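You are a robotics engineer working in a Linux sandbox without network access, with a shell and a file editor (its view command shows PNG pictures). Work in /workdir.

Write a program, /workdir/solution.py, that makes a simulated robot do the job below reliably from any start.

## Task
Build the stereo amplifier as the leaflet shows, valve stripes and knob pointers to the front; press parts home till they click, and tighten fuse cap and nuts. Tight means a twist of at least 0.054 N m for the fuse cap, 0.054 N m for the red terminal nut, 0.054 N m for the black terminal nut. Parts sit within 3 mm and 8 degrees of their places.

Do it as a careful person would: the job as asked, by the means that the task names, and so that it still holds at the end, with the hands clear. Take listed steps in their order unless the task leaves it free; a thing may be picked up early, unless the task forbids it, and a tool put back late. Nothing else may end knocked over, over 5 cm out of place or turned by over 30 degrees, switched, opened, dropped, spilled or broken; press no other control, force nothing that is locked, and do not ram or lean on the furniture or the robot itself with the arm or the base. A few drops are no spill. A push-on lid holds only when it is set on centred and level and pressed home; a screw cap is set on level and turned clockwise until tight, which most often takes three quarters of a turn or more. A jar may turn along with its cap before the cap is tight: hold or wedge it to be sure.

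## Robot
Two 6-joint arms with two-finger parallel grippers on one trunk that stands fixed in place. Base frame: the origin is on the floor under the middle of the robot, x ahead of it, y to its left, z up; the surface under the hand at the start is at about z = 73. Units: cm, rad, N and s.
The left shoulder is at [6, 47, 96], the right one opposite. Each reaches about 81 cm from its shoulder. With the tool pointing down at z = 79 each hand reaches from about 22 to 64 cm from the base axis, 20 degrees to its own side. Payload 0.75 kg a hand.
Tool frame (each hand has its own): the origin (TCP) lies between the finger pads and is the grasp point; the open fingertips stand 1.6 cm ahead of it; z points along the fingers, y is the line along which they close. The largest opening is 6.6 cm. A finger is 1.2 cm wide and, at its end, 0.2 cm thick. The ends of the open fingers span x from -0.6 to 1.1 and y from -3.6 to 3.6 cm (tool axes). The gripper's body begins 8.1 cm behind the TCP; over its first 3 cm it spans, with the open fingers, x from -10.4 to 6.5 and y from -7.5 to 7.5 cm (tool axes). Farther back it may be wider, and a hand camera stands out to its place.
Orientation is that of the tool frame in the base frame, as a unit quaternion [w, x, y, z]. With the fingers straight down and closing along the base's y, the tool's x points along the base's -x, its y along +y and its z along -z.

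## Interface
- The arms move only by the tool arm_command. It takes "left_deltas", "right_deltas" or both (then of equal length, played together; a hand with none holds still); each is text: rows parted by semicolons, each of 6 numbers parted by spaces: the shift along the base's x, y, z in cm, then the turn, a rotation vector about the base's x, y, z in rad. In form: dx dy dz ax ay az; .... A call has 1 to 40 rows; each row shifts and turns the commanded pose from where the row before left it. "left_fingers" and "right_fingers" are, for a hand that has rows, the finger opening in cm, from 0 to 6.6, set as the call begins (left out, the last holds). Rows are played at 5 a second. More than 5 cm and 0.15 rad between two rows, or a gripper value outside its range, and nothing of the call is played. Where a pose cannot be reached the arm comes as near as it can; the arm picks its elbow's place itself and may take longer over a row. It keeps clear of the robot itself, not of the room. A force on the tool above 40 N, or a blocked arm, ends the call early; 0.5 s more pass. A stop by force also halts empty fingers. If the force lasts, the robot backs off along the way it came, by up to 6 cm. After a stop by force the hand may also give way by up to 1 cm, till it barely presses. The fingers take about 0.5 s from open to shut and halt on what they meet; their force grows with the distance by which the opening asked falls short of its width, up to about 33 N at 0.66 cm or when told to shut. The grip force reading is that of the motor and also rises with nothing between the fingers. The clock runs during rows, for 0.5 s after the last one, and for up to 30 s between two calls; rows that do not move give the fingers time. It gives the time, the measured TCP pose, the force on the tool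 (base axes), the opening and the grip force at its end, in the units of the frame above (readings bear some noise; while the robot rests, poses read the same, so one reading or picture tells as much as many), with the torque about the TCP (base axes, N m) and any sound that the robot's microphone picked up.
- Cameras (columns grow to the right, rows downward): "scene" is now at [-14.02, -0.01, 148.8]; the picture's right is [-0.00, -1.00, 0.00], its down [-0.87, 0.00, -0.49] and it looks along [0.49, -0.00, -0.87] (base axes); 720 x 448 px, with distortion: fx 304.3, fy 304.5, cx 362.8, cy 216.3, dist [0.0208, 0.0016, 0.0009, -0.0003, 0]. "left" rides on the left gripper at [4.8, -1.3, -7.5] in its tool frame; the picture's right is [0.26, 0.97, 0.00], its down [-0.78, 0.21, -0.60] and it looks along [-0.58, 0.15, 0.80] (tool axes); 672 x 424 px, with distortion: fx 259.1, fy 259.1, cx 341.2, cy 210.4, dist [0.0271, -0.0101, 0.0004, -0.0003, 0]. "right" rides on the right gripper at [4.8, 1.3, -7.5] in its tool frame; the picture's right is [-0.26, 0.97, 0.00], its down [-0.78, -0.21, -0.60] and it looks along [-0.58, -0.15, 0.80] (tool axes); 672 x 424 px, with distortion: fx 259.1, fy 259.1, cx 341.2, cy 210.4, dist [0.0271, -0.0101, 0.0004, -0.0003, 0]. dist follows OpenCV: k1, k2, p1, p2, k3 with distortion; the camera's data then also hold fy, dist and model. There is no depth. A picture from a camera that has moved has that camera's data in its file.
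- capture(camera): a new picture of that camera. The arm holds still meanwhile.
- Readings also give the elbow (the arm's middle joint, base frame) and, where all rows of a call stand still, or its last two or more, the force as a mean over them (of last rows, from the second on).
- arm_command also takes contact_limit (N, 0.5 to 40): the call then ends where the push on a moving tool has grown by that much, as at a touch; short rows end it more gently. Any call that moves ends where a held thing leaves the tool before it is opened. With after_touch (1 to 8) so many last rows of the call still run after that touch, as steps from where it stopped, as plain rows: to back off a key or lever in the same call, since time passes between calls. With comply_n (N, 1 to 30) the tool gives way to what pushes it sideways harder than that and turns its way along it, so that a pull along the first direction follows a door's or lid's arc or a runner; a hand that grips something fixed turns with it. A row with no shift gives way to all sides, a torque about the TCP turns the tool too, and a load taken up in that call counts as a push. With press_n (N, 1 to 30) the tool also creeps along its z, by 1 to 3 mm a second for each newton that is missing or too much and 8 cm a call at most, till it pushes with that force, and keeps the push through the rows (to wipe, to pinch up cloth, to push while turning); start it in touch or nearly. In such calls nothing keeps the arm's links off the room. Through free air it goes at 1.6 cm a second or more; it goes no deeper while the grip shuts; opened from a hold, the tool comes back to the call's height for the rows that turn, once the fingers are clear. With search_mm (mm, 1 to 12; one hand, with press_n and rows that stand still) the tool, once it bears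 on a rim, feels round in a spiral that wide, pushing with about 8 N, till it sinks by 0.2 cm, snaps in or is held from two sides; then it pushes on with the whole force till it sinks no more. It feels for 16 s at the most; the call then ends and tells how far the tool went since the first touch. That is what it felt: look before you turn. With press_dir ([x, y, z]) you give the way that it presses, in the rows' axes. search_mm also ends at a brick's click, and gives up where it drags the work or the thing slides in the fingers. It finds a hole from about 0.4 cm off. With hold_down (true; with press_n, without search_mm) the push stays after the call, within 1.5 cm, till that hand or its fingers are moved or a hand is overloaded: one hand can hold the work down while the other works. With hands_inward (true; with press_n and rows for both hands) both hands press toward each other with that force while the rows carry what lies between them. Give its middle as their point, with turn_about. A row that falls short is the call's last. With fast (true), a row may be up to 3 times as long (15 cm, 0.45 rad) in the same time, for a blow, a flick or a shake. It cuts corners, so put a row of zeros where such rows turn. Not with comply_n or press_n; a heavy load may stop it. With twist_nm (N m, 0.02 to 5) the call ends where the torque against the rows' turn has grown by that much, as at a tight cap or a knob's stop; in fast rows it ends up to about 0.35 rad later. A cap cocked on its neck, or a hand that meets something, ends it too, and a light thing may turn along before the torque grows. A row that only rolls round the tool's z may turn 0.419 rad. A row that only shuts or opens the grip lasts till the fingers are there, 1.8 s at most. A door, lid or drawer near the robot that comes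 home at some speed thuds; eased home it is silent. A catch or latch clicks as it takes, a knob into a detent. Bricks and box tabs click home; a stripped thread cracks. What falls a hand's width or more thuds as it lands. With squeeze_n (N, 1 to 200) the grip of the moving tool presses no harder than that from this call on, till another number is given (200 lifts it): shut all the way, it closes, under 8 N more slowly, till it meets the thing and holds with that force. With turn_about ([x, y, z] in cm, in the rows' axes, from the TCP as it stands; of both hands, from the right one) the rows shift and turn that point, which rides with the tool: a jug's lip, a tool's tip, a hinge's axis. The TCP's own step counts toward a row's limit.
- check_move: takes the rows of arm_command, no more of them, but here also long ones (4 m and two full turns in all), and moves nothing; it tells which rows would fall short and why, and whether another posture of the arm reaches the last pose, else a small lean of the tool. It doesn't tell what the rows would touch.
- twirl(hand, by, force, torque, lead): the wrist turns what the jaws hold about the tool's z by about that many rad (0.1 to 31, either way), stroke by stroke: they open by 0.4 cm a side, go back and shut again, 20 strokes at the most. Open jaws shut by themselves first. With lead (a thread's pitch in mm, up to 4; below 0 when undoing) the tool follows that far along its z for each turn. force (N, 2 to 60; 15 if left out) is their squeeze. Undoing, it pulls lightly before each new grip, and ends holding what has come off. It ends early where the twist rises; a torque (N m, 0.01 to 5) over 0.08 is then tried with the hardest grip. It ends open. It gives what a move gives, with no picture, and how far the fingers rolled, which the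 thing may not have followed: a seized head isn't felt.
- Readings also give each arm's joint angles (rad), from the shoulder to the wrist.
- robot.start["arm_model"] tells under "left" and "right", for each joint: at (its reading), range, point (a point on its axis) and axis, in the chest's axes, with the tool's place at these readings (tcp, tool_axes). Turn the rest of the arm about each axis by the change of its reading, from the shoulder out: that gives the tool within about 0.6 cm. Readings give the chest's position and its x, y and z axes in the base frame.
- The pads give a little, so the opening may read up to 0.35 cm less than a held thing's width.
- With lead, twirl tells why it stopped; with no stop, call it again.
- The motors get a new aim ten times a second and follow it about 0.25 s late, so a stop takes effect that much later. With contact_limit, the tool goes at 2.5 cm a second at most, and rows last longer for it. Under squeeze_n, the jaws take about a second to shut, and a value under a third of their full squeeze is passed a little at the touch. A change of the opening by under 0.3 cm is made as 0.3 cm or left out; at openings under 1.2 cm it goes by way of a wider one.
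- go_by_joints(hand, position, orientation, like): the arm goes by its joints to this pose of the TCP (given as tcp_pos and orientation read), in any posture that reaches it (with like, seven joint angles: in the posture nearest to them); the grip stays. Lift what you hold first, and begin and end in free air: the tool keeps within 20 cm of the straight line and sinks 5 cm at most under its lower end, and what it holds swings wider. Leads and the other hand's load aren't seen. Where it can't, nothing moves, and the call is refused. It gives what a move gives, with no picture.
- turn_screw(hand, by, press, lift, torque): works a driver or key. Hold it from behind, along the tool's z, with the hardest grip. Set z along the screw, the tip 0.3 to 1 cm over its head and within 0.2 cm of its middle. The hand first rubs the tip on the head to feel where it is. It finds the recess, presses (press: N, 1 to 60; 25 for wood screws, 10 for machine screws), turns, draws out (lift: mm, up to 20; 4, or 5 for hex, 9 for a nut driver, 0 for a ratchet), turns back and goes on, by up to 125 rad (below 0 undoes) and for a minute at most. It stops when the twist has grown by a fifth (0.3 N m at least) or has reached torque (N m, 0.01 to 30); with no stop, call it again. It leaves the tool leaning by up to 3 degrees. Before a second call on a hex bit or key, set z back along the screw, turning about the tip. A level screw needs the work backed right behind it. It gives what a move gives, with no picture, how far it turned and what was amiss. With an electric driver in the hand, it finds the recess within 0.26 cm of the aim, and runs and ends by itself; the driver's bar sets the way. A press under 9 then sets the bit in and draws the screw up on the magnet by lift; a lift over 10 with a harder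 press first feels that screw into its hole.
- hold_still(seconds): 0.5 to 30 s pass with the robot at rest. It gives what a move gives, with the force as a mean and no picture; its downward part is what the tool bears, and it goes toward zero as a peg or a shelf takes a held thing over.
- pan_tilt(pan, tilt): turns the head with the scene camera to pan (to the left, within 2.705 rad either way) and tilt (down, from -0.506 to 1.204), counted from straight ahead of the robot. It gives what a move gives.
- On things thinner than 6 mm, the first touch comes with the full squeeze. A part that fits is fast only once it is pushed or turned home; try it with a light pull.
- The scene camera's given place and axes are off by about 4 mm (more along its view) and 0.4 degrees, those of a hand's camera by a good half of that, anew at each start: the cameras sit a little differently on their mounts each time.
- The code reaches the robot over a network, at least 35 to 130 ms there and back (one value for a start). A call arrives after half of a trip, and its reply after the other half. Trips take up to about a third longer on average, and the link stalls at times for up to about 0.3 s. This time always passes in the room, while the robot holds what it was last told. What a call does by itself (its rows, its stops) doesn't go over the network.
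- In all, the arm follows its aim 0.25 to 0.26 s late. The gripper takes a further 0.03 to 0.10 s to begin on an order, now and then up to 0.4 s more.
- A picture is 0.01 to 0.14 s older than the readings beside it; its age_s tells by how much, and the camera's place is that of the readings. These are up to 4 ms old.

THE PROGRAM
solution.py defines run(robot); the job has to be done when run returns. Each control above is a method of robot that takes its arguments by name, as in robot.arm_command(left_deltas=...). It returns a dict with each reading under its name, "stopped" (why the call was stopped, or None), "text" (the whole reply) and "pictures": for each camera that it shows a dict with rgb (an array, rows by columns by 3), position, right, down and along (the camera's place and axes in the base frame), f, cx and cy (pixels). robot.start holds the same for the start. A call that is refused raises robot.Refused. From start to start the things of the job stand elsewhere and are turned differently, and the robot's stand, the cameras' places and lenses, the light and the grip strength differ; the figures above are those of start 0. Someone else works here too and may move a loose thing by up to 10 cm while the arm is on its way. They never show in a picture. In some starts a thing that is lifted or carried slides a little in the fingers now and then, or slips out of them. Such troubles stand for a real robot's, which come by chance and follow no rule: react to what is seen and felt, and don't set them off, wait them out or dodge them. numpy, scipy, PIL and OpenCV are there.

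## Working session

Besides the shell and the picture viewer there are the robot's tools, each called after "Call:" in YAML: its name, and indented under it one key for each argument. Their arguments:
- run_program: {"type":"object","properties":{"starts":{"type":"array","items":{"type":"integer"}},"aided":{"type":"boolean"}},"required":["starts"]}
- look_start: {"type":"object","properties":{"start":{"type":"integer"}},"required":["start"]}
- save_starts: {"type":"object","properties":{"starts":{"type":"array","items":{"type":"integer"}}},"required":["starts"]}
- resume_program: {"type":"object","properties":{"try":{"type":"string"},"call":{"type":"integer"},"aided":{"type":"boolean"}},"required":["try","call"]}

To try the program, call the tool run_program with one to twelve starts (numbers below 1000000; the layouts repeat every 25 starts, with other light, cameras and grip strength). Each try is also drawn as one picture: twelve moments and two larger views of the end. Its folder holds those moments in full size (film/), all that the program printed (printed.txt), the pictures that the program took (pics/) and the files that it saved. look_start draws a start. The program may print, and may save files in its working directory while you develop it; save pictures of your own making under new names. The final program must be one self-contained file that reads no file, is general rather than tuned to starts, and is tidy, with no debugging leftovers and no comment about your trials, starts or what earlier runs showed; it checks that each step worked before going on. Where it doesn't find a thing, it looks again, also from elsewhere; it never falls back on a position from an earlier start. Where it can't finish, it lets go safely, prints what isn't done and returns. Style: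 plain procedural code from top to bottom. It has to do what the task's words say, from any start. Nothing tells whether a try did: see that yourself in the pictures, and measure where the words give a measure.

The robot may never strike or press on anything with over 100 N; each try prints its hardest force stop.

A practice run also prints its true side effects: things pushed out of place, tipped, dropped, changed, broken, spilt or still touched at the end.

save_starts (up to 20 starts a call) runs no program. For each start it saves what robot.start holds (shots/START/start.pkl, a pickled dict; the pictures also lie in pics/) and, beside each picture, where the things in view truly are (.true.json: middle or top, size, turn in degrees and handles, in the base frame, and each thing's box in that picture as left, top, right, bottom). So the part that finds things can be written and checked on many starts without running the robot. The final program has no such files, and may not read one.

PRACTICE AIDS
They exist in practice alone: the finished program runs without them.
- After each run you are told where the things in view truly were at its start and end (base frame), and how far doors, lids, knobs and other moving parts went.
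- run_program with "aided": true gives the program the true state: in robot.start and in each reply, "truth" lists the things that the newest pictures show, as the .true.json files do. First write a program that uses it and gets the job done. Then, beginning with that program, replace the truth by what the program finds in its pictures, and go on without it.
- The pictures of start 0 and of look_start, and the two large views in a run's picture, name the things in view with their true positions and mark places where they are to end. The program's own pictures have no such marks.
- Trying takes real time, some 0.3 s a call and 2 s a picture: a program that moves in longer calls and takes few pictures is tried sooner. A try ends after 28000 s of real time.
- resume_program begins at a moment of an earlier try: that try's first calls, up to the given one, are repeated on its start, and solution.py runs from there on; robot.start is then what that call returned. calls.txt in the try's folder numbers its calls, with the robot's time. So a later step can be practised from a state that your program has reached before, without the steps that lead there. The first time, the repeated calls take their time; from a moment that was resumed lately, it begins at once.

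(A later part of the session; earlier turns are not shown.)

Call:
run_program:
  starts: [0,1,2,6,9,12]
  aided: true

```text
start 0: the program ran to its end; ended at 3136 s after 1764 calls; force stops 2, the hardest at 40 N; side effects: none; picture: runs/021_start0/film.png
truly, at the start (base frame, cm): cartridge fuse middle [45.7, -25.5, 75.6], turned -90.0 degrees; output valve middle [45.7, 49.0, 78.9], turned -115.0 degrees; rectifier valve middle [45.7, 34.0, 79.4], turned -70.0 degrees; output valve middle [45.7, 41.5, 78.9], turned -55.0 degrees; small driver valve middle [46.3, -8.9, 75.0], turned -94.0 degrees; valve shield middle [30.7, -9.1, 75.4], turned 85.0 degrees; smoothing capacitor middle [34.8, 33.1, 75.5], turned -105.0 degrees; output transformer middle [32.0, 53.2, 76.6], turned 86.0 degrees; pointer knob middle [27.7, 43.5, 75.0], turned -50.0 degrees; small driver valve middle [45.7, -19.5, 77.3], turned -120.0 degrees; valve shield middle [24.5, -15.9, 75.4], turned -178.0 degrees; smoothing capacitor middle [24.8, 21.7, 75.5], turned 51.0 degrees; output transformer middle [55.9, -29.9, 76.0], turned -7.0 degrees; pointer knob middle [27.7, 35.5, 75.0], turned -145.0 degrees; red terminal nut middle [24.2, -10.8, 74.8], turned -72.0 degrees; fuse cap middle [24.0, -6.5, 75.0], turned 162.0 degrees
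truly, at the end (base frame, cm): output valve middle [38.4, 20.5, 84.0], turned -90.0 degrees; rectifier valve middle [38.4, 10.0, 84.5], turned -91.0 degrees; output valve middle [38.4, -0.5, 84.0], turned -90.0 degrees; valve shield middle [35.8, 15.3, 82.4], turned 105.0 degrees; smoothing capacitor middle [45.4, 17.0, 82.1], turned 176.0 degrees; output transformer middle [45.3, 23.3, 82.5], turned 90.0 degrees; pointer knob middle [32.4, 19.8, 80.6], turned -91.0 degrees; valve shield middle [35.8, 4.7, 82.4], turned 179.0 degrees; smoothing capacitor middle [45.4, 3.0, 82.1], turned 162.0 degrees; output transformer middle [45.4, -3.3, 82.5], turned -90.0 degrees; pointer knob middle [32.4, 0.2, 80.6], turned -89.0 degrees; red terminal nut middle [36.5, 25.0, 80.8], turned -97.0 degrees; black terminal nut middle [31.9, 25.0, 80.8], turned -75.0 degrees; fuse cap middle [32.0, 10.0, 81.6], turned -165.0 degrees; pilot lamp jewel middle [34.2, -5.0, 80.4], turned -65.0 degrees; amplifier chassis middle [39.2, 10.0, 79.8], turned -90.0 degrees

start 1: the program ran to its end; ended at 7829 s after 3302 calls; force stops 3, the hardest at 51 N; side effects: none; picture: runs/021_start1/film.png
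truly, at the start (base frame, cm): cartridge fuse middle [60.7, -35.5, 75.6], turned -90.0 degrees; output valve middle [60.7, 39.0, 78.9], turned -115.0 degrees; rectifier valve middle [60.7, 24.0, 79.4], turned -70.0 degrees; output valve middle [60.7, 31.5, 78.9], turned -55.0 degrees; small driver valve middle [60.7, -23.0, 77.3], turned -75.0 degrees; valve shield middle [55.8, -20.6, 75.4], turned 36.0 degrees; smoothing capacitor middle [48.6, 31.2, 75.5], turned 59.0 degrees; output transformer middle [48.1, 45.2, 76.4], turned 90.0 degrees; pointer knob middle [42.7, 33.5, 75.0], turned -50.0 degrees; small driver valve middle [60.7, -29.5, 77.3], turned -120.0 degrees; valve shield middle [39.8, -17.7, 75.4], turned -9.0 degrees; smoothing capacitor middle [39.2, 17.3, 75.5], turned 66.0 degrees; output transformer middle [56.4, -44.6, 76.5], turned -90.0 degrees; pointer knob middle [42.7, 25.5, 75.0], turned -145.0 degrees; red terminal nut middle [44.8, -27.8, 74.8], turned -135.0 degrees; black terminal nut middle [39.2, -45.8, 73.8], turned -110.0 degrees
truly, at the end (base frame, cm): output valve middle [53.9, -10.7, 84.0], turned -87.0 degrees; rectifier valve middle [53.7, -0.2, 84.5], turned -90.0 degrees; output valve middle [53.4, -20.3, 78.0], turned -23.0 degrees; valve shield middle [50.9, 5.1, 82.4], turned -166.0 degrees; smoothing capacitor middle [60.5, 7.0, 82.1], turned -179.0 degrees; output transformer middle [60.4, 13.3, 82.5], turned 92.0 degrees; pointer knob middle [47.5, 9.5, 80.6], turned -89.0 degrees; valve shield middle [51.2, -5.6, 82.4], turned -136.0 degrees; smoothing capacitor middle [60.8, -7.0, 82.1], turned -120.0 degrees; output transformer middle [61.0, -13.3, 82.5], turned -89.0 degrees; pointer knob middle [47.9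, -10.1, 80.6], turned -89.0 degrees; red terminal nut middle [51.5, 14.8, 80.8], turned -176.0 degrees; black terminal nut middle [46.9, 14.7, 80.8], turned -154.0 degrees; fuse cap middle [47.3, -0.3, 81.6], turned -125.0 degrees; pilot lamp jewel middle [49.8, -15.3, 80.4], turned -164.0 degrees

start 2: the program ran to its end; ended at 3382 s after 1765 calls; force stops 0; side effects: none; picture: runs/021_start2/film.png
truly, at the start (base frame, cm): cartridge fuse middle [55.7, -35.5, 75.6], turned -90.0 degrees; output valve middle [55.7, 39.0, 78.9], turned -115.0 degrees; rectifier valve middle [55.7, 24.0, 79.4], turned -70.0 degrees; output valve middle [55.7, 31.5, 78.9], turned -55.0 degrees; small driver valve middle [55.7, -23.0, 77.3], turned -75.0 degrees; valve shield middle [49.7, -20.2, 75.4], turned 151.0 degrees; smoothing capacitor middle [49.4, 27.3, 75.5], turned -45.0 degrees; output transformer middle [41.4, 42.3, 76.6], turned 82.0 degrees; pointer knob middle [37.7, 33.5, 75.0], turned -50.0 degrees; small driver valve middle [55.7, -29.5, 77.3], turned -120.0 degrees; valve shield middle [36.2, -9.3, 75.4], turned -112.0 degrees; smoothing capacitor middle [49.1, 20.2, 75.5], turned 14.0 degrees; output transformer middle [31.9, -35.2, 76.6], turned 134.0 degrees; pointer knob middle [38.2, 23.7, 75.0], turned 149.0 degrees; red terminal nut middle [37.7, -27.1, 74.8], turned -33.0 degrees; black terminal nut middle [65.4, -37.8, 73.8], turned 100.0 degrees
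truly, at the end (base frame, cm): output valve middle [48.4, 10.5, 84.0], turned -90.0 degrees; rectifier valve middle [48.4, 0.0, 84.5], turned -90.0 degrees; output valve middle [48.4, -10.5, 84.0], turned -90.0 degrees; valve shield middle [45.8, 5.3, 82.4], turned -160.0 degrees; smoothing capacitor middle [55.4, -7.0, 82.1], turned 161.0 degrees; output transformer middle [55.4, 13.3, 82.5], turned 90.0 degrees; pointer knob middle [42.4, 9.8, 80.6], turned -89.0 degrees; valve shield middle [45.8, -5.3, 82.4], turned -45.0 degrees; smoothing capacitor middle [55.4, 7.0, 82.1], turned 128.0 degrees; output transformer middle [55.4, -13.3, 82.5], turned -90.0 degrees; pointer knob middle [42.4, -9.8, 80.6], turned -91.0 degrees; red terminal nut middle [46.6, 15.0, 80.8], turned -107.0 degrees; black terminal nut middle [42.0, 15.0, 80.8], turned -33.0 degrees; fuse cap middle [42.0, 0.0, 81.6], turned -179.0 degrees; pilot lamp jewel middle [44.2, -15.0, 80.4], turned 173.0 degrees

start 6: the program ran to its end; ended at 4765 s after 2346 calls; force stops 1, the hardest at 42 N; side effects: none; picture: runs/021_start6/film.png
truly, at the start (base frame, cm): cartridge fuse middle [45.7, -25.5, 75.6], turned -90.0 degrees; output valve middle [45.7, 49.0, 78.9], turned -115.0 degrees; rectifier valve middle [45.7, 34.0, 79.4], turned -70.0 degrees; output valve middle [45.7, 41.5, 78.9], turned -55.0 degrees; small driver valve middle [45.7, -13.0, 77.3], turned -75.0 degrees; valve shield middle [40.8, -22.2, 75.4], turned 13.0 degrees; smoothing capacitor middle [39.7, 38.8, 75.5], turned 75.0 degrees; output transformer middle [31.9, 52.6, 76.6], turned 94.0 degrees; pointer knob middle [27.7, 43.5, 75.0], turned -50.0 degrees; small driver valve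 middle [45.7, -19.5, 77.3], turned -120.0 degrees; valve shield middle [30.8, -12.4, 75.4], turned -19.0 degrees; smoothing capacitor middle [25.2, 26.2, 75.5], turned 8.0 degrees; output transformer middle [48.9, -40.2, 75.6], turned -34.0 degrees; pointer knob middle [27.7, 35.5, 75.0], turned -145.0 degrees; red terminal nut middle [24.4, -2.1, 74.8], turned -14.0 degrees; black terminal nut middle [36.3, -35.6, 73.8], turned -130.0 degrees
truly, at the end (base frame, cm): output valve middle [38.3, -0.6, 84.0], turned -91.0 degrees; rectifier valve middle [38.4, 9.9, 84.5], turned -90.0 degrees; output valve middle [40.9, 4.1, 80.7], turned 22.0 degrees; valve shield middle [35.8, 4.6, 82.4], turned -163.0 degrees; smoothing capacitor middle [45.3, 2.9, 82.1], turned 115.0 degrees; output transformer middle [45.4, 23.2, 82.5], turned 90.0 degrees; pointer knob middle [32.4, 19.7, 80.6], turned -92.0 degrees; small driver valve middle [35.8, 4.6, 82.4], turned -88.0 degrees; valve shield middle [35.8, 15.2, 82.4], turned -144.0 degrees; smoothing capacitor middle [45.4, 16.9, 82.1], turned -36.0 degrees; output transformer middle [45.3, -3.4, 82.6], turned -91.0 degrees; pointer knob middle [32.4, 0.1, 80.6], turned -95.0 degrees; red terminal nut middle [36.6, 24.9, 80.8], turned 123.0 degrees; black terminal nut middle [32.0, 24.9, 80.8], turned 79.0 degrees; fuse cap middle [32.0, 9.9, 81.6], turned -113.0 degrees; pilot lamp jewel middle [34.1, -5.1, 80.4], turned 153.0 degrees

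start 9: the program ran to its end; ended at 3441 s after 1784 calls; force stops 8, the hardest at 62 N; side effects: none; picture: runs/021_start9/film.png
truly, at the start (base frame, cm): cartridge fuse middle [55.7, -35.5, 75.6], turned -90.0 degrees; output valve middle [55.7, 39.0, 78.9], turned -115.0 degrees; rectifier valve middle [55.7, 24.0, 79.4], turned -70.0 degrees; output valve middle [55.7, 31.5, 78.9], turned -55.0 degrees; small driver valve middle [55.7, -19.0, 75.0], turned -84.0 degrees; valve shield middle [42.2, -22.5, 75.4], turned 93.0 degrees; smoothing capacitor middle [46.7, 29.0, 76.9], turned -90.0 degrees; output transformer middle [46.0, 44.7, 76.5], turned 90.0 degrees; pointer knob middle [41.1, 34.7, 75.0], turned 134.0 degrees; small driver valve middle [55.7, -29.5, 77.3], turned -120.0 degrees; valve shield middle [43.8, -28.8, 75.4], turned 8.0 degrees; smoothing capacitor middle [46.7, 22.5, 76.9], turned -90.0 degrees; output transformer middle [30.9, -29.8, 76.6], turned 174.0 degrees; pointer knob middle [39.4, 23.7, 75.0], turned -41.0 degrees; red terminal nut middle [35.6, -14.5, 74.8], turned 123.0 degrees; black terminal nut middle [59.7, -46.7, 73.8], turned -91.0 degrees
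truly, at the end (base frame, cm): output valve middle [48.4, 10.5, 84.0], turned -90.0 degrees; rectifier valve middle [48.4, 0.0, 84.5], turned -91.0 degrees; output valve middle [48.4, -10.5, 84.0], turned -90.0 degrees; valve shield middle [45.8, 5.3, 82.4], turned -49.0 degrees; smoothing capacitor middle [55.4, 7.1, 82.1], turned 137.0 degrees; output transformer middle [55.4, 13.4, 82.5], turned 90.0 degrees; pointer knob middle [42.5, 9.8, 80.6], turned -89.0 degrees; valve shield middle [45.8, -5.3, 82.4], turned -164.0 degrees; smoothing capacitor middle [55.4, -6.9, 82.1], turned -137.0 degrees; output transformer middle [55.4, -13.2, 82.5], turned -90.0 degrees; pointer knob middle [42.5, -9.8, 80.6], turned -88.0 degrees; red terminal nut middle [46.6, 15.0, 80.8], turned -162.0 degrees; black terminal nut middle [42.0, 15.0, 80.8], turned -93.0 degrees; fuse cap middle [42.0, 0.0, 81.6], turned -164.0 degrees; pilot lamp jewel middle [44.3, -15.0, 80.4], turned -172.0 degrees

start 12: the program ran to its end; ended at 2962 s after 1544 calls; force stops 0; side effects: none; picture: runs/021_start12/film.png
truly, at the start (base frame, cm): cartridge fuse middle [60.7, -35.5, 75.6], turned -90.0 degrees; output valve middle [60.7, 39.0, 78.9], turned -115.0 degrees; rectifier valve middle [60.7, 24.0, 79.4], turned -70.0 degrees; output valve middle [60.7, 31.5, 78.9], turned -55.0 degrees; small driver valve middle [60.7, -23.0, 77.3], turned -75.0 degrees; valve shield middle [39.3, -4.3, 75.4], turned -94.0 degrees; smoothing capacitor middle [44.0, 20.1, 75.5], turned 16.0 degrees; output transformer middle [40.8, 41.4, 76.6], turned 38.0 degrees; pointer knob middle [42.7, 33.5, 75.0], turned -50.0 degrees; small driver valve middle [60.7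, -29.5, 77.3], turned -120.0 degrees; valve shield middle [56.3, -33.3, 75.4], turned 22.0 degrees; smoothing capacitor middle [51.7, 22.5, 76.9], turned -90.0 degrees; output transformer middle [58.9, -47.6, 76.0], turned -101.0 degrees; pointer knob middle [42.7, 25.5, 75.0], turned -145.0 degrees; red terminal nut middle [39.8, -29.9, 74.8], turned 159.0 degrees; black terminal nut middle [35.7, -42.2, 74.8], turned 112.0 degrees
truly, at the end (base frame, cm): output valve middle [53.3, 10.6, 84.0], turned -90.0 degrees; rectifier valve middle [53.3, 0.1, 84.5], turned -90.0 degrees; output valve middle [53.3, -10.4, 84.0], turned -90.0 degrees; valve shield middle [50.7, -5.2, 82.4], turned 46.0 degrees; smoothing capacitor middle [60.3, 7.1, 82.1], turned -168.0 degrees; output transformer middle [60.3, 13.4, 82.5], turned 90.0 degrees; pointer knob middle [47.3, 9.9, 80.6], turned -90.0 degrees; valve shield middle [50.7, 5.4, 82.4], turned 131.0 degrees; smoothing capacitor middle [60.3, -6.9, 82.1], turned -90.0 degrees; output transformer middle [60.3, -13.2, 82.5], turned -91.0 degrees; pointer knob middle [47.4, -9.7, 80.6], turned -92.0 degrees; red terminal nut middle [51.5, 15.1, 80.8], turned -81.0 degrees; black terminal nut middle [46.9, 15.1, 80.8], turned -91.0 degrees; fuse cap middle [46.9, 0.1, 81.6], turned -163.0 degrees; pilot lamp jewel middle [49.1, -14.9, 80.4], turned -82.0 degrees
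```

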